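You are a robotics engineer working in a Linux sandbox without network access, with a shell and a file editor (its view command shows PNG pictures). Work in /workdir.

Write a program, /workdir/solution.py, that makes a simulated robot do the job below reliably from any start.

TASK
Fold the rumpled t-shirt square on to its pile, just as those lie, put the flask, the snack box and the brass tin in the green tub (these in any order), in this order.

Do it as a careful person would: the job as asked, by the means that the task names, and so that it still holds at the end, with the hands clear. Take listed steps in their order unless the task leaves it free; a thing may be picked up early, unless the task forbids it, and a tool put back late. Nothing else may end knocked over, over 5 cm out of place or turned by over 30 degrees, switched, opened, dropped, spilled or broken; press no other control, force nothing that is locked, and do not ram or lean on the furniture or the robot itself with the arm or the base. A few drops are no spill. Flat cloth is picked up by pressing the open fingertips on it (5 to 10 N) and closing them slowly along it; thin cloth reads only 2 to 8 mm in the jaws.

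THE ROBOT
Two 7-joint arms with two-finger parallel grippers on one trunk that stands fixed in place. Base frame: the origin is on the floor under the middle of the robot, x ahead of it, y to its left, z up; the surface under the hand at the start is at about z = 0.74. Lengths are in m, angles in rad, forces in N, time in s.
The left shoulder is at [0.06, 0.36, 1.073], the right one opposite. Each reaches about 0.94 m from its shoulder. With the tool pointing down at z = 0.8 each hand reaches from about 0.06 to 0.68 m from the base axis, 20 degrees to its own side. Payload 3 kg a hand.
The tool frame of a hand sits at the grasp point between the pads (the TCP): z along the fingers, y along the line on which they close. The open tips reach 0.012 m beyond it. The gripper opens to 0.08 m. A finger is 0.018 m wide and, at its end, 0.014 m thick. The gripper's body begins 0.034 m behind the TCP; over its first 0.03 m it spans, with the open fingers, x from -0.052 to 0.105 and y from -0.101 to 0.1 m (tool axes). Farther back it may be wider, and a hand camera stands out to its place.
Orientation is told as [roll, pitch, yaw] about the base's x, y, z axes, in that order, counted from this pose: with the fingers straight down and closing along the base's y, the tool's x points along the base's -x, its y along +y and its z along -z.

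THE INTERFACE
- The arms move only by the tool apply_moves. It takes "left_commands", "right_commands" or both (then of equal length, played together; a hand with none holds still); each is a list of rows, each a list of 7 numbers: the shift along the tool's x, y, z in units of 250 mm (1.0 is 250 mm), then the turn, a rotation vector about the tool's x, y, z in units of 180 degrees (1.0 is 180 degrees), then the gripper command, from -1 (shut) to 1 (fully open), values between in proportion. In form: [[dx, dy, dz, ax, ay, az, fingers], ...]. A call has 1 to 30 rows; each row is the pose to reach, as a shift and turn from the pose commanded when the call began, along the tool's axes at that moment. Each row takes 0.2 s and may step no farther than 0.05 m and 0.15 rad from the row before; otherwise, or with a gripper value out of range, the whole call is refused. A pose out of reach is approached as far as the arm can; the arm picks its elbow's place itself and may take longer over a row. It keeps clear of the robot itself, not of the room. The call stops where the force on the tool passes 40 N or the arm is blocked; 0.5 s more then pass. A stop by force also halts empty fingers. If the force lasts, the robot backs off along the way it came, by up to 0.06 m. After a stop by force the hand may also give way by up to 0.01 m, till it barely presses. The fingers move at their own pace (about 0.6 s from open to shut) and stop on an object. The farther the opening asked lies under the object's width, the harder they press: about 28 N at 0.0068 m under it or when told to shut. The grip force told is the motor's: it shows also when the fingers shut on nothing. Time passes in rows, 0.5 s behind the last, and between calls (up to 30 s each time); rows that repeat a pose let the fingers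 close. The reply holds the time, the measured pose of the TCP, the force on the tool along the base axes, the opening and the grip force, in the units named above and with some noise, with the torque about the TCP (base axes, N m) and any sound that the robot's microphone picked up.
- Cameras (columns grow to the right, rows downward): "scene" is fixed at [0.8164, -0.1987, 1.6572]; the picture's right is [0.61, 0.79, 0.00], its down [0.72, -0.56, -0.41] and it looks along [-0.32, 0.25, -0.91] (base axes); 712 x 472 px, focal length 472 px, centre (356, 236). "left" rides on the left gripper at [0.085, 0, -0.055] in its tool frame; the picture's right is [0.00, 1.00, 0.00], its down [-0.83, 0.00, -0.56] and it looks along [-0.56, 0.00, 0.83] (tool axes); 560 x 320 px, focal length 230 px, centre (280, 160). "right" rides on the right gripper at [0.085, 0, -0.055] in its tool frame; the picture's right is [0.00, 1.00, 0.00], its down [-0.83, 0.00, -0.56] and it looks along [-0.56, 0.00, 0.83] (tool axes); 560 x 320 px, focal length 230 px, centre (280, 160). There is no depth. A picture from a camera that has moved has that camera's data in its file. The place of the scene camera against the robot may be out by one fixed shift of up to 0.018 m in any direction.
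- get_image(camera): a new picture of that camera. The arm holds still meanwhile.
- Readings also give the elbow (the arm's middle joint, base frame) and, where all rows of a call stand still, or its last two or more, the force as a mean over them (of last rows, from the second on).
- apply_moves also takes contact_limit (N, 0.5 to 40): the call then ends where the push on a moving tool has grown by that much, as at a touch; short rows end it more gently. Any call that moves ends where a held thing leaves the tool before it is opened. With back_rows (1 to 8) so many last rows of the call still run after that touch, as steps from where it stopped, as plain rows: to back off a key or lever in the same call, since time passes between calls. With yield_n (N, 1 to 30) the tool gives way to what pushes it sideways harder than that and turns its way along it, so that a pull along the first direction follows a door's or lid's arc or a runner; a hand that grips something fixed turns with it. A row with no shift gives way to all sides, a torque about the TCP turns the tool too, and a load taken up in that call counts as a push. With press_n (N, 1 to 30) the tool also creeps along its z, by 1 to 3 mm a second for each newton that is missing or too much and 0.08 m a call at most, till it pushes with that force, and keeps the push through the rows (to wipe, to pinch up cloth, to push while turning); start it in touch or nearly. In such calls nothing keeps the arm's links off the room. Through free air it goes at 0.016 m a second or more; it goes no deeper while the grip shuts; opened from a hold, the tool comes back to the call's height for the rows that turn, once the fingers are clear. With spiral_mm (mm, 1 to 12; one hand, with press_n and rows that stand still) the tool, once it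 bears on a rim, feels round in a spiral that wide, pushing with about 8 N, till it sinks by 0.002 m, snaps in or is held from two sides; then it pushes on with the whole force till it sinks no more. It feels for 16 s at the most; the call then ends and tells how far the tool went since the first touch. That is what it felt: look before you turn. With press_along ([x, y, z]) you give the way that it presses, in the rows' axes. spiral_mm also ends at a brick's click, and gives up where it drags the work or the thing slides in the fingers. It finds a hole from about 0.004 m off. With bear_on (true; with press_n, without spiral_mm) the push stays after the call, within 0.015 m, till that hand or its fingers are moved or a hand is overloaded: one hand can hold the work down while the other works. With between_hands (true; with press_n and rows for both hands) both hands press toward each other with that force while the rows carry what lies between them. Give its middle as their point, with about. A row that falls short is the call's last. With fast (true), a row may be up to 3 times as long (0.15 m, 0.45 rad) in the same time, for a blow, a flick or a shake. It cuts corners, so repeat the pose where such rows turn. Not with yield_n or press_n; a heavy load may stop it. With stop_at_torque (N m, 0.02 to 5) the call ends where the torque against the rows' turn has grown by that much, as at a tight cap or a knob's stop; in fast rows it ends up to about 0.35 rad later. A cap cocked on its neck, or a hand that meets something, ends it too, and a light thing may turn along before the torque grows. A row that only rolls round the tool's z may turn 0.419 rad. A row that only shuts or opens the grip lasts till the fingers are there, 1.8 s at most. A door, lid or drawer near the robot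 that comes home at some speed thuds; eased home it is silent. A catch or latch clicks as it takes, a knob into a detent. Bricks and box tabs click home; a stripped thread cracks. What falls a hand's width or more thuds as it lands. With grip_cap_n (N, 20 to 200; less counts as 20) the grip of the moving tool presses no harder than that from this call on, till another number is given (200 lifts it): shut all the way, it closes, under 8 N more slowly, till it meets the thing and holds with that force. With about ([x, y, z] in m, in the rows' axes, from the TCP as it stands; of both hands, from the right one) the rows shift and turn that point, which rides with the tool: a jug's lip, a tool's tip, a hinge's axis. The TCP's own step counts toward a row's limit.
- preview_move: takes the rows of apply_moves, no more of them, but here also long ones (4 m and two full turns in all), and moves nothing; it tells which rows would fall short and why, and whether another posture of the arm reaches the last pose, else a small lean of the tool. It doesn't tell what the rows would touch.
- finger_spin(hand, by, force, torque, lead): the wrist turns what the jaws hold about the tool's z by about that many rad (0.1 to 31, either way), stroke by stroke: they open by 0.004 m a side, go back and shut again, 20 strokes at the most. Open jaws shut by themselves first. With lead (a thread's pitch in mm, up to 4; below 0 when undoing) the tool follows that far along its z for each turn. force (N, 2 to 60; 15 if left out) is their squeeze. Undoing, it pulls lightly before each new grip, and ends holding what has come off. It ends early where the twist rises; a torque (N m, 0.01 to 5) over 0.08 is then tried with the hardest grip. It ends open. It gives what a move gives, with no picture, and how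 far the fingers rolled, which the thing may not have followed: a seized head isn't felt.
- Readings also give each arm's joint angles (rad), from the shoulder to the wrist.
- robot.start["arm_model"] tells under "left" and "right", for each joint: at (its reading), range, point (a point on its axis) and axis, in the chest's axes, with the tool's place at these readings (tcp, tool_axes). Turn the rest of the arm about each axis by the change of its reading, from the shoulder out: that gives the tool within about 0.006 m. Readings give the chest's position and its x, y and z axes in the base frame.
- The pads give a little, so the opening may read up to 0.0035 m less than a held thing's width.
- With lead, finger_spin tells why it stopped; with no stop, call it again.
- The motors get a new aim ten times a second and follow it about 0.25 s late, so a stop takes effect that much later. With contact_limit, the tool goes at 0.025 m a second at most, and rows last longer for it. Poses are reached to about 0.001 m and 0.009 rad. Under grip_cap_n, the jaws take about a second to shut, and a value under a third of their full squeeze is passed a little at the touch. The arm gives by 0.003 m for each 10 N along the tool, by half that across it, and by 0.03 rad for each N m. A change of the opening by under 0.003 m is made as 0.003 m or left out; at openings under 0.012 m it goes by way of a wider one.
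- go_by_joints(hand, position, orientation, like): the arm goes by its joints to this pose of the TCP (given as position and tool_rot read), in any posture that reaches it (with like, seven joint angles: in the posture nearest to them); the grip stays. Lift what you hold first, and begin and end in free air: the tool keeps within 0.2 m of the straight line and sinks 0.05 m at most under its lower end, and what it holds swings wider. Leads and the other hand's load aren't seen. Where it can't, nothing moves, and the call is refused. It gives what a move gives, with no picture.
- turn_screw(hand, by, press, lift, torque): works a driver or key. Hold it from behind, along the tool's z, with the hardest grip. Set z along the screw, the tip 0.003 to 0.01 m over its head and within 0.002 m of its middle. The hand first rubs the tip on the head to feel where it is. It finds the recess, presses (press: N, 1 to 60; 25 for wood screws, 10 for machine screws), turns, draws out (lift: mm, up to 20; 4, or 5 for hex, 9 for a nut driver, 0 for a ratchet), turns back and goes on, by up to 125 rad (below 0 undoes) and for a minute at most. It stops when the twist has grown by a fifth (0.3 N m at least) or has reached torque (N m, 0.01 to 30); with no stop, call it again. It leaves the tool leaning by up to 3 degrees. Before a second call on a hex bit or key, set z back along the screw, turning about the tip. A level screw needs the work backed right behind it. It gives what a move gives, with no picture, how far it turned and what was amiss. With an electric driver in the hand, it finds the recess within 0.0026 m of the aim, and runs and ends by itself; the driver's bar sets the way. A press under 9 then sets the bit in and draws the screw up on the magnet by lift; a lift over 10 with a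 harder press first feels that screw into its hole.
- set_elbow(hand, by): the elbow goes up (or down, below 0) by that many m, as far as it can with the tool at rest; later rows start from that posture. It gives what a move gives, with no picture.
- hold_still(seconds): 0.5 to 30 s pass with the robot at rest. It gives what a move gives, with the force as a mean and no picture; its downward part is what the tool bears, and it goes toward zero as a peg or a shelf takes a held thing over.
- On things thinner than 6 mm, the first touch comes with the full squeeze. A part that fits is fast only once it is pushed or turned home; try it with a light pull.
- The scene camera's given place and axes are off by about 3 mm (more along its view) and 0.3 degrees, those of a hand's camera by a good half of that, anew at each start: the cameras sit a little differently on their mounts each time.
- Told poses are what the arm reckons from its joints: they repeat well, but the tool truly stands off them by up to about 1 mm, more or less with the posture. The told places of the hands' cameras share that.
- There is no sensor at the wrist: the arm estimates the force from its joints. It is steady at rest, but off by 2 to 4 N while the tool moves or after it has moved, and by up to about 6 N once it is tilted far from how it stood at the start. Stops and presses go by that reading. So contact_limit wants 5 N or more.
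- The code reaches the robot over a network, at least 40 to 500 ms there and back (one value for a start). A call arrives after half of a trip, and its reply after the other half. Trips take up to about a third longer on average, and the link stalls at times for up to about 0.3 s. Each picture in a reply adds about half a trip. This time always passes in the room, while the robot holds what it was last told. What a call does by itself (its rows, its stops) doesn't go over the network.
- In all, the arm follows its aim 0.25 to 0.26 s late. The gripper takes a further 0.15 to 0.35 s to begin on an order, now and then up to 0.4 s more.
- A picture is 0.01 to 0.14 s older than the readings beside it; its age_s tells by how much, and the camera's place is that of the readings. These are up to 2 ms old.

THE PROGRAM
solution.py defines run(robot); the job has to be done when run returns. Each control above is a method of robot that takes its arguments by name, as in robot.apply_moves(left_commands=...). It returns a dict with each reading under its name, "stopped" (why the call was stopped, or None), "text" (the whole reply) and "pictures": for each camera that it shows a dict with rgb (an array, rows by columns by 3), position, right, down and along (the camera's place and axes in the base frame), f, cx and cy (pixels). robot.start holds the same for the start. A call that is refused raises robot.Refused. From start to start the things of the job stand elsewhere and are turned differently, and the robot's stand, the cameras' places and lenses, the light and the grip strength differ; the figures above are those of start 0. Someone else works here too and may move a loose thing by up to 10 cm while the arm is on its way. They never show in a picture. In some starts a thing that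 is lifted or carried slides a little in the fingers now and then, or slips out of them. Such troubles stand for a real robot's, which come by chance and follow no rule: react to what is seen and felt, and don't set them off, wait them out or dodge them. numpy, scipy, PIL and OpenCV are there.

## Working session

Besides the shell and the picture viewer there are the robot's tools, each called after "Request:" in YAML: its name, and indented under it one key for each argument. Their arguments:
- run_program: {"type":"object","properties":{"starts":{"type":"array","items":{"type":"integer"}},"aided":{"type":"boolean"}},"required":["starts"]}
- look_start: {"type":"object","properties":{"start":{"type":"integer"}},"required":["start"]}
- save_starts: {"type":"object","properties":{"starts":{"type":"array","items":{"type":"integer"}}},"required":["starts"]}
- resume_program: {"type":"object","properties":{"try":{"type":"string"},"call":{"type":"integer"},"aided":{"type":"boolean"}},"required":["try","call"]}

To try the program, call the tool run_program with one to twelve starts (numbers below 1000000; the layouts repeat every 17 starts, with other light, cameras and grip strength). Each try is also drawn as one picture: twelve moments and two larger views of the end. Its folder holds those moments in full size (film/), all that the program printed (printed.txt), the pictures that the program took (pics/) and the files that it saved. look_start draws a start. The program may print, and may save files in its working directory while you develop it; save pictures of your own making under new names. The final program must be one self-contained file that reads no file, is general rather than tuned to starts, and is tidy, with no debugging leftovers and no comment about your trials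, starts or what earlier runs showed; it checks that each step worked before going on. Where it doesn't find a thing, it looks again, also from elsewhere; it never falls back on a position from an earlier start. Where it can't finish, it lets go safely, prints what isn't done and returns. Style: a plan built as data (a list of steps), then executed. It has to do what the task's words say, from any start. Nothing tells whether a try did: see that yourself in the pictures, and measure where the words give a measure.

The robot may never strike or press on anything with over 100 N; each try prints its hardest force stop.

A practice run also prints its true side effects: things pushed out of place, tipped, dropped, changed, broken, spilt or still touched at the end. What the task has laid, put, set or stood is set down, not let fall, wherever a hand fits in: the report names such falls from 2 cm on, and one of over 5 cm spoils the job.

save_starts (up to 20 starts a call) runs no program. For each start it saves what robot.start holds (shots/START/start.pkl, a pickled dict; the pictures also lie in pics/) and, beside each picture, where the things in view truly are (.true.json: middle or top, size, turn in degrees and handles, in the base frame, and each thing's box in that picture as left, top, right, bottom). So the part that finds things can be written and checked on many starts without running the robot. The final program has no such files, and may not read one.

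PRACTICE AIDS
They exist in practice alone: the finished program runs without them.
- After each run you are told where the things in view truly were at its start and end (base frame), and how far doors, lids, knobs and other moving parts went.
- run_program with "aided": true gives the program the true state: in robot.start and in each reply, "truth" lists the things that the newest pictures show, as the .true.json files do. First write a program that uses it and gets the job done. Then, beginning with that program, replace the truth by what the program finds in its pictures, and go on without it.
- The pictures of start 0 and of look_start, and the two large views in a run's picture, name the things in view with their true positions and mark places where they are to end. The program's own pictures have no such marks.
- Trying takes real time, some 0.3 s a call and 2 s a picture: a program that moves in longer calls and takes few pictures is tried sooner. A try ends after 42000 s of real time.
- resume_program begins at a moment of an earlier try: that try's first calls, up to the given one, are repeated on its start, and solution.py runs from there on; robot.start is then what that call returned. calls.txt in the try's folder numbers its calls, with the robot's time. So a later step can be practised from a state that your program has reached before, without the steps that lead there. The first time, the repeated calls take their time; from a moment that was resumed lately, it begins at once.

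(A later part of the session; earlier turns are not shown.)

```bash
cd /workdir && cat dev/xlib.py dev/top.py dev/cat.py dev/looks.py dev/lay.py; python3 dev/lay.py; ls runs/007_start56 runs/007_start56/film; cat shots/0/pics/*scene.true.json | head -c 2500
```

```text
import time, pickle, json
import numpy as np, cv2
from scipy.spatial.transform import Rotation as Rot, Slerp
R0=np.diag([-1.,1.,-1.])
def rpy(r,p,y): return Rot.from_euler('xyz',[r,p,y]).as_matrix()@R0
def frame(z,x):
    z=np.array(z,float); z/=np.linalg.norm(z); x=np.array(x,float); x=x-z*(x@z); x/=np.linalg.norm(x)
    return np.stack([x,np.cross(z,x),z],1)
def down(yaw=0.,lean=0.,toward=0.):
    """fingers down, yaw about z, then leaned so that fingers point toward azimuth 'toward'"""
    ax=np.array([np.sin(toward),-np.cos(toward),0.])
    return Rot.from_rotvec(ax*lean).as_matrix()@rpy(0,0,yaw)
def camdown(yaw=0.): return down(yaw,-0.597,yaw)
class X:
    verbose=False
    def __init__(s,robot):
        s.r=robot; s.last=robot.start; s.cmd={}; s.g={}; s.n=0
        for h in('left','right'):
            s.cmd[h]=s.pose(h); w=s.last[h+'_width']; s.g[h]=-1. if w<0.015 else min(1.,w/.04-1)
        s.t0=time.time()
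    def log(s,*a):
        with open('log.txt','a') as f: print(*a,file=f)
    def extra(s): return [l for l in s.last['text'].split('\n') if not l.startswith(('left_','right_','chest','time:')) and 'joints allow' not in l]
    def pose(s,h): return np.array(s.last[h+'_position']),rpy(*s.last[h+'_tool_rot'])
    def say(s,tag):
        l=s.last
        s.log(f"[{tag}] t={l['time']:.1f} real={time.time()-s.t0:.0f} {(l['stopped'] or '')[:90]}",*[f"| {h[0]} {np.round(l[h+'_position'],3)} F={l[h+'_wrist_force']} w={l[h+'_width']} g={l[h+'_finger_force']}" for h in('left','right')])
        if s.verbose: s.log('     q',l['left_joint angles'],l['left_elbow'],l['right_joint angles'],l['right_elbow'],s.extra())
        else:
          for t in l.get('truth') or []:
            if t['name']=='yellow t-shirt': s.log('    ',t['own_corners'],t['neck'],t['top_z'],t['lies_open']); break
    def play(s,paths,tag='',**kw):
        n=max(len(v) for v in paths.values())
        paths={h:list(v)+[v[-1]]*(n-len(v)) for h,v in paths.items()}
        for i in range(0,n,30):
            args={}
            for h,v in paths.items():
                p0,Q0=s.cmd[h]
                args[h+'_commands']=[[*map(float,Q0.T@(p-p0)/.25),*map(float,Rot.from_matrix(Q0.T@Q).as_rotvec()/np.pi),float(g)] for p,Q,g in v[i:i+30]]
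            s.last=s.r.apply_moves(**args,**kw)
            for h,v in paths.items():
                p,Q,g=v[i:i+30][-1]; s.g[h]=g
                pm,Qm=s.pose(h)
                off=np.linalg.norm(pm-p)>.006 or Rot.from_matrix(Qm.T@Q).magnitude()>.04
                if off and not s.last['stopped'] and 'press_n' not in kw: s.log('  SHORT',h,np.round(pm-p,3),s.extra())
                s.cmd[h]=(pm,Qm) if (s.last['stopped'] or off or 'press_n' in kw) else (p,Q)
            if s.last['stopped']: break
        s.say(tag); return s.last
    def go(s,tag='',step=.045,turn=.14,**kw):
        """left=[(p,R,g),..] waypoints, synchronous"""
        w={h:kw.pop(h) for h in('left','right') if h in kw}
        w={h:(v if isinstance(v,list) else [v]) for h,v in w.items()}
        cur={h:(*s.cmd[h],s.g[h]) for h in w}; paths={h:[] for h in w}
        for k in range(max(len(v) for v in w.values())):
            tg={}; n=1
            for h,v in w.items():
                p,Q,g=(tuple(v[min(k,len(v)-1)])+(None,None))[:3]
                p=cur[h][0] if p is None else np.array(p,float); Q=cur[h][1] if Q is None else Q; g=cur[h][2] if g is None else g
                tg[h]=(p,Q,g)
                n=max(n,int(np.ceil(np.linalg.norm(p-cur[h][0])/step)),int(np.ceil(Rot.from_matrix(cur[h][1].T@Q).magnitude()/turn)))
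            for h in w:
                rv=Rot.from_matrix(cur[h][1].T@tg[h][1]).as_rotvec()
                for i in range(1,n+1):
                    a=i/n; paths[h].append((cur[h][0]*(1-a)+a*tg[h][0],cur[h][1]@Rot.from_rotvec(rv*a).as_matrix(),tg[h][2]))
            cur=tg
        return s.play(paths,tag,**kw)
    def grip(s,gs,tag='grip',**kw):
        return s.play({h:[(*s.cmd[h],g) for g in v] for h,v in gs.items()},tag,**kw)
    def pic(s,cam,tag=''):
        r=s.r.get_image(camera=cam); s.last={**s.last,**r}; s.log('pic',cam,tag); s.n+=1; cv2.imwrite(f'p{s.n:02d}_{tag}_{cam}.png',r['pictures'][cam]['rgb'][:,:,::-1]); pickle.dump((r['pictures'][cam],r.get('truth')),open(f'p{s.n:02d}_{tag}_{cam}.pkl','wb')); return r['pictures'][cam]
    def shirt(s):
        for t in s.last['truth']:
            if t['name']=='yellow t-shirt': return t

    def corner(s,i): return np.array(s.shirt()['own_corners'][i])
    def lookpose(s,xy,h=.45):
        Q=down(0,-.43,0); return (np.array([xy[0],xy[1],.74+h])-Q@[.085,0,-.055],Q)
    def move_thing(s,t,q,z,g,yaw):
        p=np.array(t['centre']); p[2]=z; q=np.array([q[0],q[1],z+.001])
        s.go('thing',left=[([p[0],p[1],.97],down(yaw),1),(p,None)])
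        s.grip({'left':[g]})
        s.go('thing',left=[([p[0],p[1],.97],None),([q[0],q[1],.97],down(0)),(q,None)])
        s.grip({'left':[1]})
        s.go('thing',left=([q[0],q[1],1.],None))
def variant():
    import os
    for k in range(100):
        try: os.close(os.open(f'/tmp/var/{k}',os.O_CREAT|os.O_EXCL)); print('VARIANT',k); open(f'VARIANT_{k}','w'); return k
        except FileExistsError: pass
def near(yaw,ref=0.): return (yaw-ref+np.pi/2)%np.pi-np.pi/2+ref
def V(*a): return np.array(a,float)
def clear5(x):
    T={t['name']:t for t in x.r.start['truth']}
    x.move_thing(T['flask'],(.62,.45),.85,-.4,0)
    x.move_thing(T['snack box'],(.68,.30),.76,.1,near(np.radians(T['snack box']['yaw'])+np.pi/2))
    x.move_thing(T['brass tin'],(.78,.38),.765,.1,0)
HP=np.pi/2
SG={'left':1,'right':-1}
def pinch2(x,spec,z=.755,g=0.):
    '''spec: hand -> (xy,R)'''
    x.go('over',**{h:[([*q,.85],Q,g),([*q,.775],None),([*q,z],None)] for h,(q,Q) in spec.items()})
    x.grip({h:[-1] for h in spec})
def release(x,hs,g=-.3,up=.06):
    x.grip({h:[g] for h in hs},'open')
def look(x,tag,xy=(.52,-.15),h=.45):
    L=x.cmd['left'][0]; Rr=x.cmd['right'][0]
    x.go('away',left=[([L[0],L[1],max(L[2],.86)],None),([.5,.3,1.08],down(0))],right=[([Rr[0],Rr[1],max(Rr[2],.86)],None),(*x.lookpose(xy,h),1)])
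    return x.pic('right',tag)
def lay2(x,span,L,x0,x1,yaw,yc=-.15,lean=.25):
    d=np.sign(x1-x0)
    def both(px,z): return {h:[([a,yc+s*span/2,b],down(yaw*-s,lean,-s*HP)) for a,b in zip(px,z)] for h,s in SG.items()}
    x.go('stretch',**both([x0],[.76+L]))
    x.go('lay',**both([x0+d*.03,x1-d*.08,x1],[.70+L,.79,.765]))
    release(x,SG)

def arc(p0,p1,z0,z1,h,n=8):
    p0=np.array(p0,float);p1=np.array(p1,float)
    return [V(*(p0+(p1-p0)*(1-np.cos(a))/2),z0+(z1-z0)*a/np.pi+h*np.sin(a)) for a in np.linspace(0,np.pi,n+1)[1:]]

def tilt(Q,lean,toward): return Rot.from_rotvec(V(np.sin(toward),-np.cos(toward),0)*lean).as_matrix()@Q
def fold(x,spec,z1=.772,z=.755,g=-.3,hf=.33,lean=.45):
    """spec: hand -> (from xy,to xy,R)"""
    x.go('over',**{h:[([*a,.84],Q,g),([*a,.80],),([*a,.775],),([*a,.764],),([*a,.759],),([*a,z],)] for h,(a,b,Q) in spec.items()})
    x.grip({h:[-1] for h in spec})
    w={};o={}
    for h,(a,b,Q) in spec.items():
        d=np.subtract(b,a); L=np.linalg.norm(d); d=d/L; az=np.arctan2(-d[1],-d[0])
        w[h]=[(p,tilt(Q,lean*(i+1)/8,az)) for i,p in enumerate(arc(a,b,.757,z1,hf*L))]
        o[h]=[(V(*(b+.012*d),z1+.004),),(V(*(b+.03*d),z1+.02),),(V(*(b+.04*d),.85),)]
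    x.go('fold',**w)
    x.grip({h:[-.6] for h in spec},'open')
    x.go('off',**o)
import sys,pickle,cv2,numpy as np
sys.path.insert(0,'/workdir/dev')
from ortho import ortho
# top.py out x0 x1 y0 y1 res cols z files
out=sys.argv[1]; x0,x1,y0,y1,res=map(float,sys.argv[2:7]); cols=int(sys.argv[7]); z=float(sys.argv[8]); ims=[]
for f in sys.argv[9:]:
    p,t=pickle.load(open(f,'rb')); im=ortho(p,x0,x1,y0,y1,res,z)[:,:,::-1].copy()
    for x in np.arange(np.ceil(x0/.05)*.05,x1,.05):
        r=int((x1-x)/res); cv2.line(im,(0,r),(6,r),(255,255,255)); cv2.putText(im,f'{x:.2f}',(8,r+4),0,.33,(255,255,255))
    for y in np.arange(np.ceil(y0/.05)*.05,y1,.05):
        c=int((y1-y)/res); cv2.line(im,(c,0),(c,6),(255,255,255)); cv2.putText(im,f'{y:.2f}',(c-14,16),0,.33,(255,255,255))
    for s in t or []:
        if s['name']=='yellow t-shirt':
            for q in s['own_corners']+[s['neck']]: cv2.circle(im,(int((y1-q[1])/res),int((x1-q[0])/res)),2,(0,0,255),-1)
    cv2.putText(im,f.replace('runs/','')[:-4],(40,im.shape[0]-6),0,.4,(0,0,255)); ims.append(im)
while len(ims)%cols: ims.append(ims[0]*0)
cv2.imwrite(out,np.vstack([np.hstack(ims[i:i+cols]) for i in range(0,len(ims),cols)]))
import sys,cv2,numpy as np
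# cat.py out scale cols files...
out,sc,cols=sys.argv[1],float(sys.argv[2]),int(sys.argv[3])
ims=[cv2.imread(f) for f in sys.argv[4:]]
ims=[cv2.resize(i,None,fx=sc,fy=sc,interpolation=cv2.INTER_CUBIC if sc>1 else cv2.INTER_AREA) for i in ims]
H=max(i.shape[0] for i in ims);W=max(i.shape[1] for i in ims)
rows=(len(ims)+cols-1)//cols
o=np.zeros((rows*H,cols*W,3),np.uint8)
for k,i in enumerate(ims):
    o[k//cols*H:k//cols*H+i.shape[0],k%cols*W:k%cols*W+i.shape[1]]=i
    cv2.putText(o,sys.argv[4+k].split('/')[-1][:-4],(k%cols*W+4,k//cols*H+14),0,.45,(0,0,255),1)
cv2.imwrite(out,o)
import sys,re,pickle,numpy as np,cv2
from sol import *
def looks(d):
    out=[];cur=[]
    for l in open(d+'/log.txt'):
        m=re.match(r'\d+ PIC (p\d+) (\w+) (.*)',l)
        if m and m[3].startswith('look_down<look') and 'survey' not in m[3] and 'see' not in m[3]: cur.append(m[1])
        elif cur and (l.startswith('##') or 'pinch' in l or 'see' in l): out.append(cur); cur=[]
    return [[pickle.load(open(f'{d}/{p}.pkl','rb')) for p in c] for c in out],out
def tile(L,tag,lo=(.24,-.38),hi=(.94,.32),cell=.0028):
    m=Map([l[0] for l in L],lo,hi,cell); im=np.stack([m.layer(lambda p:p['rgb'][...,k]) for k in(2,1,0)],-1)
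    im=np.clip(im*(130/max(1,im[m.seen].mean()))*.8,0,255).astype(np.uint8)[::-1,::-1].copy()
    t=[t for t in L[-1][1] if t['name']=='yellow t-shirt']
    if t:
        for n,q in zip(['1','2','B','A','n'],t[0]['own_corners']+[t[0]['neck']]):
            c=np.array(m.shape)-m.cells(q[:2]); cv2.putText(im,n,(int(c[1])-3,int(c[0])+3),0,.35,(0,0,255))
    cv2.putText(im,tag,(2,10),0,.35,(255,255,255)); return im
if __name__=='__main__':
    rows=[]
    for d in sys.argv[2:]:
        d,_,sel=d.partition(':'); LL,N=looks('/workdir/runs/'+d); idx=[int(c) for c in sel] or range(len(LL))
        rows+=[tile(LL[i],f'{d[4:]} #{i} {N[i][0]}') for i in idx if i<len(LL)]
    cols=int(sys.argv[1])
    while len(rows)%cols: rows.append(rows[0]*0)
    cv2.imwrite('/workdir/view/a.png',np.vstack([np.hstack(rows[i:i+cols]) for i in range(0,len(rows),cols)]))
from data import *
for s in range(17):
    P,T=survey(s)
    print(s,' '.join('%s(%.2f,%.2f,%d)'%(n.split()[-1][:4] if 'fold' not in n else 'pile',*(T[n].get('centre') or T[n].get('middle') or T[n].get('top'))[:2],T[n].get('yaw',0)) for n in sorted(T)))
print(T['yellow t-shirt']); print(T['green tub']); print(T['flask'])
0 tin(0.66,0.20,45) flas(0.54,0.17,142) pile(0.69,-0.66,-89) tub(0.69,0.00,-160) bask(0.69,0.00,-160) box(0.52,0.03,6) t-sh(0.65,-0.34,0)
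1 tin(0.85,0.01,-51) flas(0.47,0.15,-46) pile(0.64,-0.61,-91) tub(0.67,0.17,174) bask(0.67,0.17,174) box(0.59,-0.05,79) t-sh(0.71,-0.27,0)
2 tin(0.81,-0.01,2) flas(0.31,0.03,-108) pile(0.49,-0.66,-91) tub(0.51,-0.04,68) bask(0.51,-0.04,68) box(0.31,-0.11,75) t-sh(0.48,-0.34,0)
3 tin(0.75,-0.05,-110) flas(0.41,0.26,123) pile(0.54,-0.61,-91) tub(0.56,0.04,-177) bask(0.56,0.04,-177) box(0.40,0.11,69) t-sh(0.62,-0.27,0)
4 tin(0.90,0.08,16) flas(0.50,0.24,-168) pile(0.69,-0.56,-91) tub(0.72,0.12,68) bask(0.72,0.12,68) box(0.53,-0.00,-23) t-sh(0.66,-0.17,0)
5 tin(0.73,-0.05,-88) flas(0.33,0.14,19) pile(0.49,-0.56,-91) tub(0.49,0.23,4) bask(0.49,0.23,4) box(0.39,-0.04,-123) t-sh(0.50,-0.24,0)
6 tin(0.84,-0.02,65) flas(0.44,0.14,67) pile(0.49,-0.70,-89) tub(0.55,-0.11,-69) bask(0.55,-0.11,-69) box(0.55,0.12,142) t-sh(0.50,-0.41,0)
7 tin(0.65,-0.01,97) flas(0.40,0.18,69) pile(0.44,-0.71,-91) tub(0.43,0.00,168) bask(0.43,0.00,168) box(0.31,-0.23,-90) t-sh(0.44,-0.41,0)
8 tin(0.66,-0.07,96) flas(0.57,-0.05,-75) pile(0.44,-0.61,-91) tub(0.49,0.15,8) bask(0.49,0.15,8) box(0.29,-0.01,82) t-sh(0.41,-0.21,0)
9 tin(0.64,-0.10,102) flas(0.55,-0.17,-6) pile(0.49,-0.76,-91) tub(0.42,0.07,171) bask(0.42,0.07,171) box(0.35,-0.25,57) t-sh(0.55,-0.42,0)
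10 tin(0.86,-0.05,168) flas(0.43,0.26,-178) pile(0.54,-0.66,-89) tub(0.58,-0.01,21) bask(0.58,-0.01,21) box(0.38,-0.07,-18) t-sh(0.58,-0.36,0)
11 tin(0.83,-0.15,-19) flas(0.41,-0.14,118) pile(0.59,-0.70,-89) tub(0.60,0.05,-84) bask(0.60,0.05,-84) box(0.42,-0.01,171) t-sh(0.65,-0.32,0)
12 tin(0.36,-0.15,177) flas(0.33,-0.25,26) pile(0.49,-0.70,-89) tub(0.43,0.18,36) bask(0.43,0.18,36) box(0.54,-0.06,108) t-sh(0.48,-0.40,0)
13 tin(0.69,0.07,-139) flas(0.52,-0.10,-171) pile(0.49,-0.61,-91) tub(0.50,0.21,-28) bask(0.50,0.21,-28) box(0.35,-0.06,126) t-sh(0.55,-0.27,0)
14 tin(0.73,0.16,-166) flas(0.37,0.09,-38) pile(0.54,-0.61,-91) tub(0.54,0.03,-178) bask(0.54,0.03,-178) box(0.44,0.26,-164) t-sh(0.49,-0.29,0)
15 tin(0.76,0.02,85) flas(0.41,0.04,23) pile(0.49,-0.76,-89) tub(0.64,-0.15,-67) bask(0.64,-0.15,-67) box(0.32,-0.22,-173) t-sh(0.47,-0.49,0)
16 tin(0.81,0.12,-67) flas(0.47,0.32,-146) pile(0.59,-0.56,-91) tub(0.61,0.12,22) bask(0.61,0.12,22) box(0.41,0.13,-132) t-sh(0.57,-0.17,0)
{'name': 'yellow t-shirt', 'centre': [0.568, -0.167, 0.766], 'corners': [[0.635, -0.074, 0.748], [0.474, -0.097, 0.745], [0.483, -0.221, 0.771], [0.632, -0.285, 0.747]], 'top_z': 0.813, 'own_corners': [[0.582, -0.179, 0.741], [0.569, -0.113, 0.741], [0.56, -0.072, 0.745], [0.606, -0.258, 0.741]], 'lies_open': 0.24, 'neck': [0.605, -0.058, 0.741]}
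{'name': 'green tub', 'centre': [0.609, 0.123, 0.765], 'size': [0.17, 0.2, 0.05], 'yaw': 22.0, 'tilt': 0, 'foot_top_z': [0.74, 0.79]}
{'name': 'flask', 'centre': [0.465, 0.322, 0.807], 'size': [0.05, 0.05, 0.135], 'yaw': -146.0, 'tilt': 0, 'foot_top_z': [0.74, 0.875]}
runs/007_start56:
VARIANT_1
calls.txt
film
film.png
log.txt
p01_hang_left.pkl
p01_hang_left.png
p02_hang_left.pkl
p02_hang_left.png
p03_laid1_right.pkl
p03_laid1_right.png
p04_laid2_right.pkl
p04_laid2_right.png
p05_collar_right.pkl
p05_collar_right.png
pics
printed.txt
solution.py

runs/007_start56/film:
00_0s.png
01_8s.png
02_21s.png
03_28s.png
04_34s.png
05_41s.png
06_55s.png
07_62s.png
08_70s.png
09_75s.png
10_88s.png
11_90s.png
{"time_s": 0.0, "things": [{"name": "yellow t-shirt", "centre": [0.65, -0.335, 0.766], "corners": [[0.712, -0.239, 0.748], [0.552, -0.271, 0.745], [0.568, -0.394, 0.771], [0.721, -0.45, 0.747]], "top_z": 0.813, "own_corners": [[0.665, -0.347, 0.741], [0.648, -0.282, 0.741], [0.637, -0.241, 0.745], [0.693, -0.424, 0.741]], "lies_open": 0.24, "neck": [0.681, -0.225, 0.741], "box": [176, 347, 300, 472]}, {"name": "flask", "centre": [0.537, 0.175, 0.807], "size": [0.05, 0.05, 0.135], "yaw": 142.0, "tilt": 0, "foot_top_z": [0.74, 0.875], "box": [398, 180, 427, 226]}, {"name": "school basket", "top": [0.685, 0.001, 0.745], "size": [0.162, 0.192], "yaw": -160.0}, {"name": "snack box", "centre": [0.515, 0.029, 0.758], "size": [0.053, 0.088, 0.036], "yaw": 6.0, "tilt": 0, "foot_top_z": [0.74, 0.776], "box": [325, 219, 373, 265]}, {"name": "brass tin", "centre": [0.657, 0.203, 0.762], "size": [0.054, 0.054, 0.044], "yaw": 45.0, "tilt": 0, "foot_top_z": [0.74, 0.784], "box": [444, 230, 473, 261]}, {"name": "green tub", "centre": [0.685, 0.001, 0.765], "size": [0.17, 0.2, 0.05], "yaw": -160.0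, "tilt": 0, "foot_top_z": [0.74, 0.79], "box": [329, 251, 453, 381]}]}
```

View /workdir/start0/pics/000_scene.png

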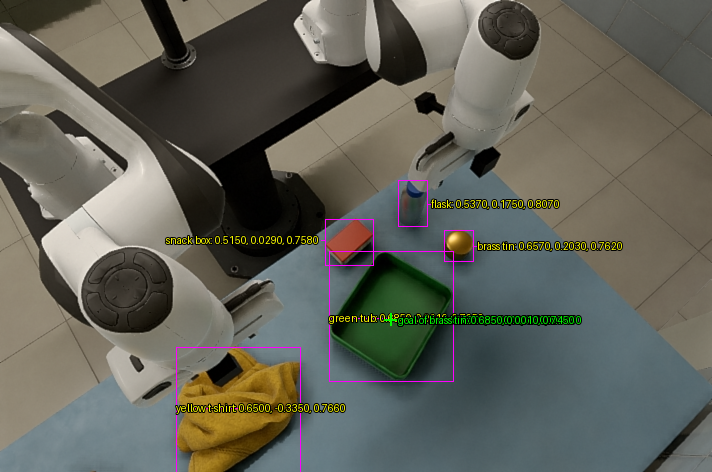

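```bash
cd /workdir && python3 dev/top.py view/a.png .2 .85 -.5 .2 .002 4 .745 runs/007_start{39,56,5,22}/p03*.pkl runs/007_start{39,56,5,22}/p04*.pkl; ls runs/007_start22 runs/007_start5; sed -n '/^def run/,$p' runs/007_start56/solution.py; cat runs/007_start56/log.txt | cut -c1-210
```

```text
runs/007_start22:
VARIANT_3
calls.txt
film
film.png
log.txt
p01_hang_left.pkl
p01_hang_left.png
p02_hang_left.pkl
p02_hang_left.png
p03_laid1_right.pkl
p03_laid1_right.png
p04_laid2_right.pkl
p04_laid2_right.png
pics
printed.txt
solution.py

runs/007_start5:
VARIANT_2
calls.txt
film
film.png
log.txt
p01_hang_left.pkl
p01_hang_left.png
p02_hang_left.pkl
p02_hang_left.png
p03_laid1_right.pkl
p03_laid1_right.png
p04_laid2_right.pkl
p04_laid2_right.png
pics
printed.txt
solution.py
def run(robot):
    v=variant(); x=X(robot); clear5(x)
    x.go('wait',left=([.52,.2,1.0],frame([0,-1,0.1],[0,0,1])))
    pinch2(x,{'right':pinch(x,'right',3,np.pi/4)})
    p=x.cmd['right'][0]
    x.go('lift',right=[(p+[0,0,.1],None),([.52,-.17,1.35],down(0,.5,np.pi/2))])
    x.grip({'right':[-1]*3},'settle')
    x.pic('left','hang')
    p=x.corner(2 if v<2 else 1); Q=frame([0,-1,0.],[0,0,1])
    x.go('air',left=[(p+[0,.1,.012],Q,0.)])
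    x.pic('left','hang')
    p=x.corner(2 if v<2 else 1)
    x.go('air',left=[(p+[0,-.002,.012],Q)])
    x.grip({'left':[-1]})
    span=np.linalg.norm(x.cmd['left'][0]-x.cmd['right'][0]); x.log('span',span)
    if v in(0,2): lay2(x,span,.3,.72,.38,0)
    else: lay2(x,span,.3,.36,.68,0)
    look(x,'laid1')
    if v<2: hem(x); lay2(x,.272,.38,.74,.35,HP)
    if v==2: pair(x,2,3,0,.01); lay2(x,.4,.3,.72,.38,0)
    if v==3: pair(x,0,1,HP,.015); lay2(x,.27,.38,.74,.35,HP)
    look(x,'laid2')
    if v<2:
        x.go('close',right=x.lookpose((.66,-.15),.22)); x.pic('right','collar')
[thing] t=2.6 real=5  | l [0.332 0.144 0.851] F=[1.1, -0.1, 0.2] w=0.0799 g=0.1 | r [ 0.465 -0.273  1.047] F=[-0.1, -0.1, 0.0] w=0.0799 g=0.0
     [[0.515, -0.251, 0.741], [0.479, -0.194, 0.741], [0.456, -0.159, 0.745], [0.565, -0.317, 0.741]] [0.493, -0.13, 0.741] 0.813 0.24
[grip] t=3.8 real=8  | l [0.332 0.144 0.85 ] F=[1.9, -0.3, 0.6] w=0.049 g=38.0 | r [ 0.465 -0.273  1.047] F=[-0.3, -0.1, 0.1] w=0.0799 g=0.1
     [[0.515, -0.251, 0.741], [0.479, -0.194, 0.741], [0.456, -0.159, 0.745], [0.565, -0.317, 0.741]] [0.493, -0.13, 0.741] 0.813 0.24
[thing] t=7.6 real=19  | l [0.62  0.451 0.851] F=[0.1, 0.2, -2.4] w=0.0486 g=37.3 | r [ 0.465 -0.273  1.047] F=[-0.2, -0.4, 0.2] w=0.0799 g=0.0
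     [[0.515, -0.251, 0.741], [0.479, -0.194, 0.741], [0.456, -0.159, 0.745], [0.565, -0.317, 0.741]] [0.493, -0.13, 0.741] 0.813 0.24
[grip] t=9.0 real=22  | l [0.62  0.451 0.851] F=[0.1, -0.4, -0.7] w=0.0796 g=0.0 | r [ 0.465 -0.273  1.047] F=[-0.3, -0.5, 0.3] w=0.0799 g=0.1
     [[0.515, -0.251, 0.741], [0.479, -0.194, 0.741], [0.456, -0.159, 0.745], [0.565, -0.317, 0.741]] [0.493, -0.13, 0.741] 0.813 0.24
[thing] t=10.4 real=25  | l [0.62  0.451 1.   ] F=[0.9, 0.6, -1.6] w=0.0796 g=0.0 | r [ 0.465 -0.273  1.047] F=[-0.1, -0.4, 0.6] w=0.0799 g=0.1
     [[0.515, -0.251, 0.741], [0.479, -0.194, 0.741], [0.456, -0.159, 0.745], [0.565, -0.317, 0.741]] [0.493, -0.13, 0.741] 0.813 0.24
[thing] t=14.8 real=33  | l [ 0.388 -0.044  0.76 ] F=[0.3, 0.0, -1.5] w=0.0796 g=0.2 | r [ 0.465 -0.273  1.047] F=[0.1, 0.3, 1.0] w=0.0799 g=0.0
     [[0.515, -0.251, 0.741], [0.479, -0.194, 0.741], [0.456, -0.159, 0.745], [0.565, -0.317, 0.741]] [0.493, -0.13, 0.741] 0.813 0.24
[grip] t=16.2 real=37  | l [ 0.39  -0.044  0.76 ] F=[-0.9, 0.3, -1.4] w=0.05 g=30.2 | r [ 0.465 -0.273  1.047] F=[0.0, 0.3, 1.0] w=0.0799 g=0.1
     [[0.515, -0.251, 0.741], [0.479, -0.194, 0.741], [0.456, -0.159, 0.745], [0.565, -0.317, 0.741]] [0.493, -0.13, 0.741] 0.813 0.24
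[thing] t=21.2 real=52  | l [0.68  0.3   0.761] F=[-0.3, 0.8, -1.9] w=0.05 g=30.0 | r [ 0.465 -0.273  1.047] F=[-0.7, 0.1, 0.6] w=0.0799 g=0.2
     [[0.515, -0.251, 0.741], [0.479, -0.194, 0.741], [0.456, -0.159, 0.745], [0.565, -0.317, 0.741]] [0.493, -0.13, 0.741] 0.813 0.24
[grip] t=22.4 real=56  | l [0.68  0.3   0.761] F=[-0.1, 0.5, -0.9] w=0.0799 g=0.1 | r [ 0.465 -0.273  1.047] F=[-0.4, -0.1, 0.8] w=0.0799 g=0.1
     [[0.515, -0.251, 0.741], [0.479, -0.194, 0.741], [0.456, -0.159, 0.745], [0.565, -0.317, 0.741]] [0.493, -0.13, 0.741] 0.813 0.24
[thing] t=24.3 real=59  | l [0.68 0.3  1.  ] F=[0.6, -0.7, -0.6] w=0.0799 g=0.1 | r [ 0.466 -0.273  1.047] F=[-0.5, -0.1, 0.1] w=0.0799 g=0.0
     [[0.515, -0.251, 0.741], [0.479, -0.194, 0.741], [0.456, -0.159, 0.745], [0.565, -0.317, 0.741]] [0.493, -0.13, 0.741] 0.813 0.24
[thing] t=27.6 real=66  | l [ 0.733 -0.046  0.765] F=[0.0, 0.1, -1.0] w=0.0799 g=0.0 | r [ 0.465 -0.273  1.047] F=[-0.4, 0.4, 0.5] w=0.0799 g=0.0
     [[0.515, -0.251, 0.741], [0.479, -0.194, 0.741], [0.456, -0.159, 0.745], [0.565, -0.317, 0.741]] [0.493, -0.13, 0.741] 0.813 0.24
[grip] t=29.5 real=71  | l [ 0.733 -0.046  0.765] F=[-0.2, 0.3, -0.2] w=0.052 g=38.4 | r [ 0.465 -0.273  1.047] F=[-0.4, 0.3, 0.7] w=0.0799 g=0.0
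     [[0.515, -0.251, 0.741], [0.479, -0.194, 0.741], [0.456, -0.159, 0.745], [0.565, -0.317, 0.741]] [0.493, -0.13, 0.741] 0.813 0.24
[thing] t=34.1 real=83  | l [0.78  0.38  0.766] F=[-0.2, -0.9, -0.6] w=0.052 g=37.8 | r [ 0.465 -0.273  1.047] F=[-0.9, 0.1, 1.0] w=0.0799 g=0.1
     [[0.515, -0.251, 0.741], [0.479, -0.194, 0.741], [0.456, -0.159, 0.745], [0.565, -0.317, 0.741]] [0.493, -0.13, 0.741] 0.813 0.24
[grip] t=35.3 real=87  | l [0.78  0.38  0.767] F=[0.3, -1.1, -0.6] w=0.0799 g=0.1 | r [ 0.465 -0.273  1.047] F=[-0.8, -0.1, 0.6] w=0.0799 g=0.0
     [[0.515, -0.251, 0.741], [0.479, -0.194, 0.741], [0.456, -0.159, 0.745], [0.565, -0.317, 0.741]] [0.493, -0.13, 0.741] 0.813 0.24
[thing] t=37.1 real=91  | l [0.78 0.38 1.  ] F=[1.0, 0.4, -2.2] w=0.0799 g=0.0 | r [ 0.465 -0.273  1.047] F=[-0.6, 0.3, 0.8] w=0.0799 g=0.1
     [[0.515, -0.251, 0.741], [0.479, -0.194, 0.741], [0.456, -0.159, 0.745], [0.565, -0.317, 0.741]] [0.493, -0.13, 0.741] 0.813 0.24
[wait] t=41.0 real=100  | l [0.52  0.201 1.   ] F=[2.2, -0.1, -2.0] w=0.0799 g=0.0 | r [ 0.465 -0.273  1.047] F=[-0.6, -0.2, 0.4] w=0.0799 g=0.1
     [[0.515, -0.251, 0.741], [0.479, -0.194, 0.741], [0.456, -0.159, 0.745], [0.565, -0.317, 0.741]] [0.493, -0.13, 0.741] 0.813 0.24
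[over] t=43.4 real=121  | l [0.52  0.201 1.   ] F=[2.5, -0.6, -2.0] w=0.0799 g=0.0 | r [ 0.56  -0.311  0.759] F=[-2.7, -0.3, 12.7] w=0.0401 g=0.1
     [[0.515, -0.248, 0.741], [0.479, -0.194, 0.741], [0.456, -0.159, 0.747], [0.57, -0.319, 0.741]] [0.495, -0.132, 0.743] 0.804 0.25
[grip] t=45.8 real=187  | l [0.52  0.201 1.   ] F=[2.3, -0.6, -1.8] w=0.0799 g=0.0 | r [ 0.56  -0.311  0.758] F=[-1.0, 0.6, 7.2] w=0.0051 g=37.6
     [[0.515, -0.248, 0.741], [0.479, -0.195, 0.741], [0.457, -0.16, 0.747], [0.562, -0.311, 0.74]] [0.501, -0.135, 0.746] 0.803 0.24
[lift] t=49.4 real=272  | l [0.52  0.201 1.   ] F=[2.9, -0.3, -2.9] w=0.0799 g=0.0 | r [ 0.521 -0.169  1.35 ] F=[-0.2, 0.1, -1.0] w=0.0048 g=37.9
     [[0.483, -0.198, 1.087], [0.496, -0.083, 0.935], [0.533, -0.106, 0.934], [0.521, -0.161, 1.332]] [0.585, -0.158, 1.145] 1.353 0.13
[settle] t=50.7 real=301  | l [0.52  0.201 1.   ] F=[2.9, -0.4, -2.8] w=0.0799 g=0.1 | r [ 0.52 -0.17  1.35] F=[-0.5, 0.1, -0.2] w=0.0048 g=38.0
     [[0.491, -0.204, 1.087], [0.5, -0.091, 0.933], [0.536, -0.115, 0.932], [0.521, -0.162, 1.331]] [0.587, -0.165, 1.145] 1.352 0.12
pic left hang
[air] t=52.8 real=331  | l [ 0.536 -0.014  0.944] F=[1.9, -0.2, -2.4] w=0.0401 g=0.2 | r [ 0.52 -0.17  1.35] F=[-0.8, 1.1, -0.4] w=0.0048 g=37.8
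     [[0.493, -0.211, 1.088], [0.501, -0.101, 0.931], [0.537, -0.125, 0.931], [0.521, -0.162, 1.331]] [0.587, -0.168, 1.145] 1.352 0.12
pic left hang
[air] t=54.2 real=353  | l [ 0.536 -0.125  0.944] F=[2.5, 0.9, -1.9] w=0.0401 g=0.1 | r [ 0.52 -0.17  1.35] F=[-0.8, 0.7, -0.3] w=0.0048 g=38.0
     [[0.491, -0.219, 1.09], [0.508, -0.149, 0.927], [0.546, -0.14, 0.93], [0.52, -0.162, 1.332]] [0.588, -0.175, 1.146] 1.353 0.12
[grip] t=55.4 real=371  | l [ 0.536 -0.126  0.944] F=[2.7, 0.6, -1.9] w=0.002 g=38.3 | r [ 0.52 -0.17  1.35] F=[-0.7, 0.6, -0.3] w=0.0048 g=38.3
     [[0.488, -0.215, 1.089], [0.503, -0.139, 0.925], [0.536, -0.136, 0.93], [0.521, -0.162, 1.331]] [0.586, -0.172, 1.145] 1.352 0.11
span 0.40968402458480124
[stretch] t=58.8 real=430  | l [0.36  0.055 1.06 ] F=[1.2, -0.6, -0.9] w=0.002 g=37.8 | r [ 0.36  -0.354  1.06 ] F=[-0.6, 1.6, 0.3] w=0.0048 g=38.3
     [[0.341, -0.358, 0.788], [0.364, -0.083, 0.742], [0.372, 0.052, 1.049], [0.36, -0.351, 1.04]] [0.376, -0.154, 0.977] 1.065 0.17
[lay] t=61.6 real=472  | l [0.68  0.054 0.766] F=[0.6, -1.4, 0.1] w=0.002 g=37.6 | r [ 0.679 -0.354  0.765] F=[-1.5, 0.7, 1.9] w=0.0048 g=37.7
     [[0.423, -0.377, 0.746], [0.406, -0.105, 0.742], [0.692, 0.052, 0.755], [0.68, -0.351, 0.745]] [0.636, -0.159, 0.742] 0.773 0.72
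[open] t=62.9 real=488  | l [0.68  0.056 0.765] F=[0.7, 0.2, -0.9] w=0.0282 g=0.0 | r [ 0.68  -0.355  0.765] F=[-0.7, 0.0, 1.0] w=0.0275 g=0.1
     [[0.422, -0.379, 0.745], [0.408, -0.106, 0.742], [0.683, 0.049, 0.754], [0.679, -0.359, 0.743]] [0.637, -0.165, 0.742] 0.776 0.73
[away] t=65.9 real=504  | l [0.5   0.301 1.08 ] F=[0.8, 0.6, -0.1] w=0.0282 g=0.0 | r [ 0.574 -0.15   1.104] F=[-1.4, 0.0, -0.7] w=0.0799 g=0.1
     [[0.422, -0.379, 0.745], [0.408, -0.106, 0.742], [0.688, 0.053, 0.744], [0.681, -0.364, 0.744]] [0.637, -0.165, 0.742] 0.77 0.74
pic right laid1
[over] t=69.7 real=515  | l [ 0.418 -0.124  0.756] F=[0.3, 0.1, 1.5] w=0.0401 g=0.0 | r [ 0.431 -0.36   0.755] F=[0.0, -0.7, 2.2] w=0.0401 g=0.1
     [[0.42, -0.38, 0.742], [0.408, -0.106, 0.741], [0.688, 0.053, 0.744], [0.681, -0.364, 0.744]] [0.637, -0.165, 0.742] 0.77 0.75
[grip] t=75.4 real=580  | l [ 0.419 -0.124  0.756] F=[0.5, 0.1, 2.2] w=0.0041 g=10.7 | r [ 0.431 -0.36   0.755] F=[0.4, -0.2, 3.3] w=0.0041 g=13.8
     [[0.431, -0.379, 0.745], [0.418, -0.102, 0.741], [0.68, 0.051, 0.744], [0.677, -0.367, 0.744]] [0.632, -0.163, 0.742] 0.774 0.71
[up] t=76.6 real=595  | l [ 0.459 -0.12   0.875] F=[2.1, 0.0, -2.0] w=0.0037 g=9.5 | r [ 0.47  -0.358  0.876] F=[0.5, 0.5, -0.3] w=0.0041 g=14.2
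     [[0.471, -0.377, 0.865], [0.431, -0.087, 0.833], [0.677, 0.049, 0.744], [0.673, -0.368, 0.744]] [0.625, -0.161, 0.742] 0.879 0.59
[stretch] t=79.1 real=629  | l [ 0.74  -0.014  1.141] F=[0.8, -3.6, 0.0] w=0.0037 g=9.5 | r [ 0.74  -0.283  1.141] F=[-0.7, 3.1, -0.5] w=0.0041 g=13.7
     [[0.739, -0.299, 1.126], [0.705, -0.007, 1.097], [0.792, 0.044, 0.821], [0.815, -0.282, 0.828]] [0.783, -0.093, 0.768] 1.148 0.18
[lay] t=82.4 real=674  | l [ 0.351 -0.014  0.765] F=[1.4, -3.8, -2.0] w=0.0037 g=9.4 | r [ 0.35  -0.284  0.765] F=[0.6, 3.5, 0.9] w=0.0041 g=14.0
     [[0.349, -0.3, 0.75], [0.376, 0.003, 0.741], [0.585, 0.087, 0.741], [0.656, -0.317, 0.75]] [0.71, -0.099, 0.742] 0.772 0.8
[open] t=83.6 real=702  | l [ 0.35  -0.014  0.765] F=[0.4, 0.2, -0.8] w=0.0279 g=0.1 | r [ 0.35  -0.286  0.765] F=[-0.2, 0.2, 0.9] w=0.0282 g=0.1
     [[0.308, -0.255, 0.742], [0.377, 0.006, 0.742], [0.585, 0.088, 0.741], [0.648, -0.319, 0.75]] [0.709, -0.099, 0.742] 0.768 0.84
[away] t=87.6 real=758  | l [0.5   0.301 1.08 ] F=[0.4, -0.9, 0.3] w=0.0279 g=0.1 | r [ 0.574 -0.15   1.105] F=[-0.5, 0.2, -0.5] w=0.0799 g=0.1
     [[0.308, -0.255, 0.742], [0.377, 0.006, 0.742], [0.585, 0.088, 0.741], [0.648, -0.319, 0.75]] [0.709, -0.099, 0.742] 0.768 0.84
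pic right laid2
[close] t=89.6 real=765  | l [0.5   0.301 1.081] F=[0.4, 0.4, -0.7] w=0.0279 g=0.1 | r [ 0.713 -0.149  0.875] F=[-0.7, 0.8, 1.5] w=0.0799 g=0.0
     [[0.308, -0.255, 0.742], [0.377, 0.006, 0.742], [0.585, 0.088, 0.741], [0.648, -0.319, 0.75]] [0.709, -0.099, 0.742] 0.768 0.84
pic right collar
```

View /workdir/view/a.png

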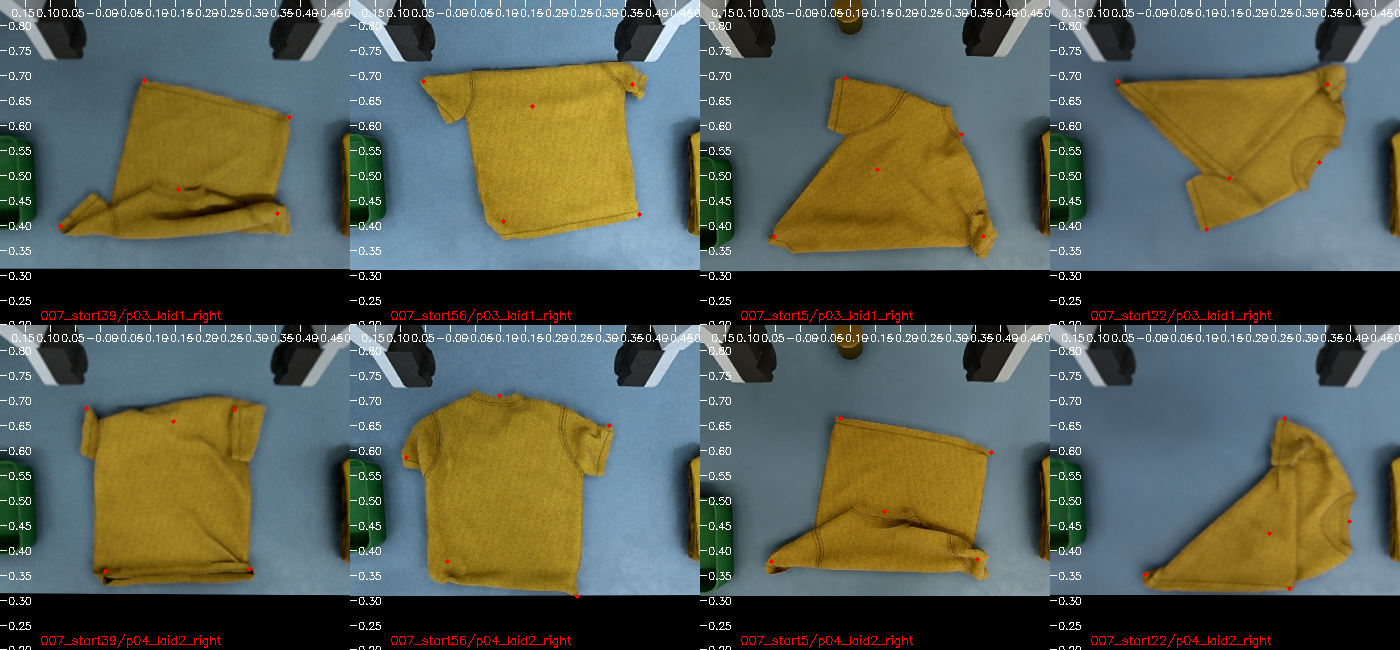

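```bash
cd /workdir && ls runs/009_start56/*.pkl runs/010_start56/*.pkl runs/008_start56/*.pkl; python3 dev/top.py view/a.png .25 .8 -.4 .15 .002 4 .75 runs/009_start56/p0[1-4]*right.pkl runs/010_start56/p*right.pkl; sed -n '/^def run/,$p' runs/010_start56/solution.py; grep -v '^     ' runs/010_start56/log.txt | cut -c1-170 | tail -30; tail -5 runs/010_start56/calls.txt
```

```text
runs/008_start56/p01_f1_right.pkl
runs/008_start56/p02_f2_right.pkl
runs/009_start56/p01_f2_right.pkl
runs/009_start56/p02_f3_right.pkl
runs/009_start56/p03_hang_left.pkl
runs/009_start56/p04_pile_right.pkl
runs/009_start56/p05_pile_left.pkl
runs/010_start56/p01_f2_right.pkl
runs/010_start56/p02_f3_right.pkl
runs/010_start56/p03_up_right.pkl
def run(robot):
    x=X(robot)
    x.go('prep',right=([.625,-.31,.92],down(0)))
    fold(x,{'right':((.625,-.308),(.625,-.092),down(0))})
    x.go('prep',right=[([.6,-.2,.95],down(0)),RH],left=[LH,([.61,.1,.92],down(0))])
    fold(x,{'left':((.61,.078),(.61,-.118),down(0))},z1=.776)
    x.go('prep',left=([.5,.1,.95],down(0)))
    fold(x,{'left':((.365,.036),(.36,-.07),down(0))})
    x.go('prep',left=([.42,-.1,.92],down(0)))
    c=x.corner(0)
    fold(x,{'left':((c[0]+.006,c[1]+.016),(.33,-.148),down(0))})
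    look(x,'f2')
    x.go('prep',left=([.36,.05,.92],down(-HP,.15,-HP)),right=([.36,-.22,.92],down(HP,.15,HP)))
    fold(x,{'left':((.345,-.034),(.64,-.030),down(-HP,.15,-HP)),'right':((.34,-.178),(.645,-.182),down(HP,.15,HP))},z=.757,z1=.785)
    look(x,'f3')
    e=.497
    S={'left':(-.030,down(-HP,.15,-HP)),'right':(-.180,down(HP,.15,HP))}
    x.go('prep',left=([e,.05,.92],S['left'][1]),right=([e,-.25,.92],S['right'][1]))
    x.go('over',**{h:[([e+.008,y,.84],Q,0.)]+[([e+.008,y,z],) for z in(.80,.775,.766,.761,.757)] for h,(y,Q) in S.items()})
    x.grip({h:[-1] for h in S})
    L=.21
    x.go('lift',**{h:[(V(e+.008+L*(1-np.cos(a)),y,.757+L*np.sin(a)),) for a in np.linspace(0,1.4,6)[1:]]+[(V(e+.18,y,.985),),(V(.36,y-.08,.985),)] for h,(y,Q) in S.items()})
    x.go('lay',**{h:[(V(.36+.24*np.sin(a),y-.08,.772+.205*np.cos(a)),tilt(Q,.4*a/HP,np.pi)) for a in np.linspace(0,HP,9)[1:]] for h,(y,Q) in S.items()})
    x.grip({h:[-.5] for h in S},'open')
    x.go('off',**{h:[(x.cmd[h][0]+[.012,0,.004],),(x.cmd[h][0]+[.03,0,.02],),(x.cmd[h][0]+[.04,0,.08],)] for h in S})
    look(x,'up')
[over] t=122.8 real=351  | l [0.366 0.035 0.757] F=[-0.7, 0.7, 6.5] w=0.0282 g=0.1 | r [ 0.5   -0.448  0.999] F=[-0.9, -0.8, 0.1] w=0.016 g=0.2
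[grip] t=124.0 real=367  | l [0.366 0.034 0.758] F=[0.1, -0.7, 6.6] w=0.0 g=27.5 | r [ 0.5   -0.448  0.999] F=[-0.7, -0.6, 0.0] w=0.016 g=0.0
[fold] t=127.0 real=394  | l [ 0.36  -0.07   0.772] F=[0.1, -0.1, 1.0] w=0.0 g=27.8 | r [ 0.5   -0.448  0.999] F=[-0.6, -0.9, 0.6] w=0.016 g=0.0
[open] t=128.0 real=403  | l [ 0.36  -0.07   0.772] F=[0.2, -0.2, 0.9] w=0.016 g=0.0 | r [ 0.5   -0.448  0.999] F=[-0.5, -0.9, 0.5] w=0.016 g=0.0
[off] t=129.4 real=412  | l [ 0.359 -0.109  0.85 ] F=[-0.4, 0.7, -0.7] w=0.016 g=0.1 | r [ 0.5   -0.448  0.999] F=[-0.6, -0.8, 0.5] w=0.016 g=0.0
[prep] t=130.8 real=416  | l [ 0.42 -0.1   0.92] F=[-0.1, 0.4, -0.6] w=0.016 g=0.2 | r [ 0.5   -0.448  0.999] F=[-1.0, -1.0, 0.2] w=0.016 g=0.1
[over] t=133.3 real=431  | l [ 0.34  -0.238  0.756] F=[-0.1, 0.1, 2.8] w=0.0279 g=0.0 | r [ 0.5   -0.448  0.999] F=[-0.8, -0.7, 0.1] w=0.016 g=0.1
[grip] t=138.9 real=527  | l [ 0.34  -0.238  0.756] F=[-0.6, 0.4, 3.6] w=0.002 g=19.4 | r [ 0.5   -0.448  0.999] F=[-0.8, -0.6, 0.4] w=0.016 g=0.0
[fold] t=141.3 real=575  | l [ 0.331 -0.148  0.772] F=[0.5, 0.4, -0.5] w=0.002 g=18.9 | r [ 0.5   -0.448  0.999] F=[-0.6, -0.8, 0.3] w=0.016 g=0.1
[open] t=142.5 real=600  | l [ 0.331 -0.148  0.772] F=[0.7, 0.4, -0.5] w=0.016 g=0.0 | r [ 0.5   -0.448  0.999] F=[-0.4, -0.7, 0.4] w=0.016 g=0.0
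[off] t=143.9 real=618  | l [ 0.326 -0.107  0.85 ] F=[0.9, 0.1, -1.2] w=0.016 g=0.1 | r [ 0.5   -0.448  0.999] F=[-0.1, -0.7, 0.4] w=0.016 g=0.1
[away] t=147.9 real=625  | l [0.5   0.3   1.079] F=[0.7, 0.2, 0.1] w=0.016 g=0.0 | r [ 0.574 -0.151  1.105] F=[0.3, 0.3, 1.2] w=0.0799 g=0.1
pic right f2
[prep] t=151.9 real=635  | l [0.36  0.051 0.92 ] F=[1.0, 0.2, -0.6] w=0.016 g=0.0 | r [ 0.361 -0.218  0.919] F=[-1.6, -1.0, 1.0] w=0.0799 g=0.1
[over] t=154.6 real=662  | l [ 0.345 -0.034  0.757] F=[0.0, 1.2, 3.4] w=0.0279 g=0.2 | r [ 0.341 -0.176  0.759] F=[-0.6, 0.5, 12.6] w=0.0275 g=0.0
[grip] t=157.4 real=721  | l [ 0.346 -0.034  0.758] F=[-0.1, 0.4, 2.6] w=0.0037 g=37.8 | r [ 0.341 -0.176  0.759] F=[-1.8, -0.1, 10.8] w=0.0034 g=38.4
[fold] t=160.8 real=790  | l [ 0.64  -0.03   0.785] F=[1.2, 0.1, -2.2] w=0.0034 g=38.3 | r [ 0.646 -0.181  0.785] F=[-1.9, 0.0, -0.1] w=0.0031 g=37.7
[open] t=162.0 real=812  | l [ 0.64  -0.029  0.785] F=[0.9, -0.8, -1.2] w=0.0163 g=0.0 | r [ 0.646 -0.18   0.785] F=[-1.7, -0.4, -0.2] w=0.016 g=0.1
[off] t=163.4 real=835  | l [ 0.68  -0.029  0.85 ] F=[1.5, 0.5, -1.9] w=0.0163 g=0.0 | r [ 0.686 -0.182  0.85 ] F=[-0.9, 1.2, -0.3] w=0.016 g=0.1
[away] t=166.8 real=853  | l [0.498 0.301 1.078] F=[1.2, -0.8, -1.6] w=0.0163 g=0.0 | r [ 0.575 -0.15   1.105] F=[-0.8, -0.3, -0.1] w=0.0796 g=0.1
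pic right f3
[prep] t=170.0 real=861  | l [0.497 0.05  0.92 ] F=[1.0, -0.2, -0.2] w=0.0163 g=0.0 | r [ 0.497 -0.249  0.92 ] F=[-0.1, -0.5, -0.2] w=0.0796 g=0.1
[over] t=172.2 real=884  | l [ 0.506 -0.03   0.762] F=[-0.3, 1.1, 11.7] w=0.0401 g=0.0 | r [ 0.507 -0.178  0.76 ] F=[-1.9, -0.9, 9.7] w=0.0394 g=0.0
[grip] t=173.4 real=914  | l [ 0.507 -0.03   0.762] F=[1.4, 2.0, 10.5] w=0.0044 g=37.7 | r [ 0.507 -0.178  0.76 ] F=[0.7, -0.5, 10.5] w=0.0037 g=38.5
[lift] t=178.0 real=1014  | l [ 0.36  -0.11   0.985] F=[1.0, -0.6, -0.5] w=0.0041 g=37.8 | r [ 0.36  -0.258  0.984] F=[-0.3, 0.4, -0.1] w=0.0034 g=37.6
[lay] t=180.8 real=1083  | l [ 0.6   -0.11   0.774] F=[1.5, -0.5, 0.3] w=0.0041 g=37.6 | r [ 0.602 -0.258  0.774] F=[-1.2, 0.1, 3.1] w=0.0034 g=37.9
[open] t=186.5 real=1229  | l [ 0.601 -0.11   0.773] F=[1.0, 0.0, -0.5] w=0.0201 g=0.0 | r [ 0.601 -0.258  0.772] F=[-0.7, -0.5, 1.9] w=0.0201 g=0.0
[off] t=188.0 real=1262  | l [ 0.64  -0.11   0.852] F=[1.0, -0.7, -0.8] w=0.0201 g=0.1 | r [ 0.641 -0.259  0.852] F=[-0.8, 1.3, 0.7] w=0.0204 g=0.1
[away] t=191.3 real=1271  | l [0.5   0.301 1.078] F=[0.1, -0.6, -0.4] w=0.0201 g=0.0 | r [ 0.575 -0.15   1.104] F=[-0.3, -0.4, -0.2] w=0.0799 g=0.0
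pic right up
77 180.8 s apply_moves
78 186.5 s apply_moves
79 188.0 s apply_moves
80 191.3 s apply_moves
81 191.4 s get_image
```

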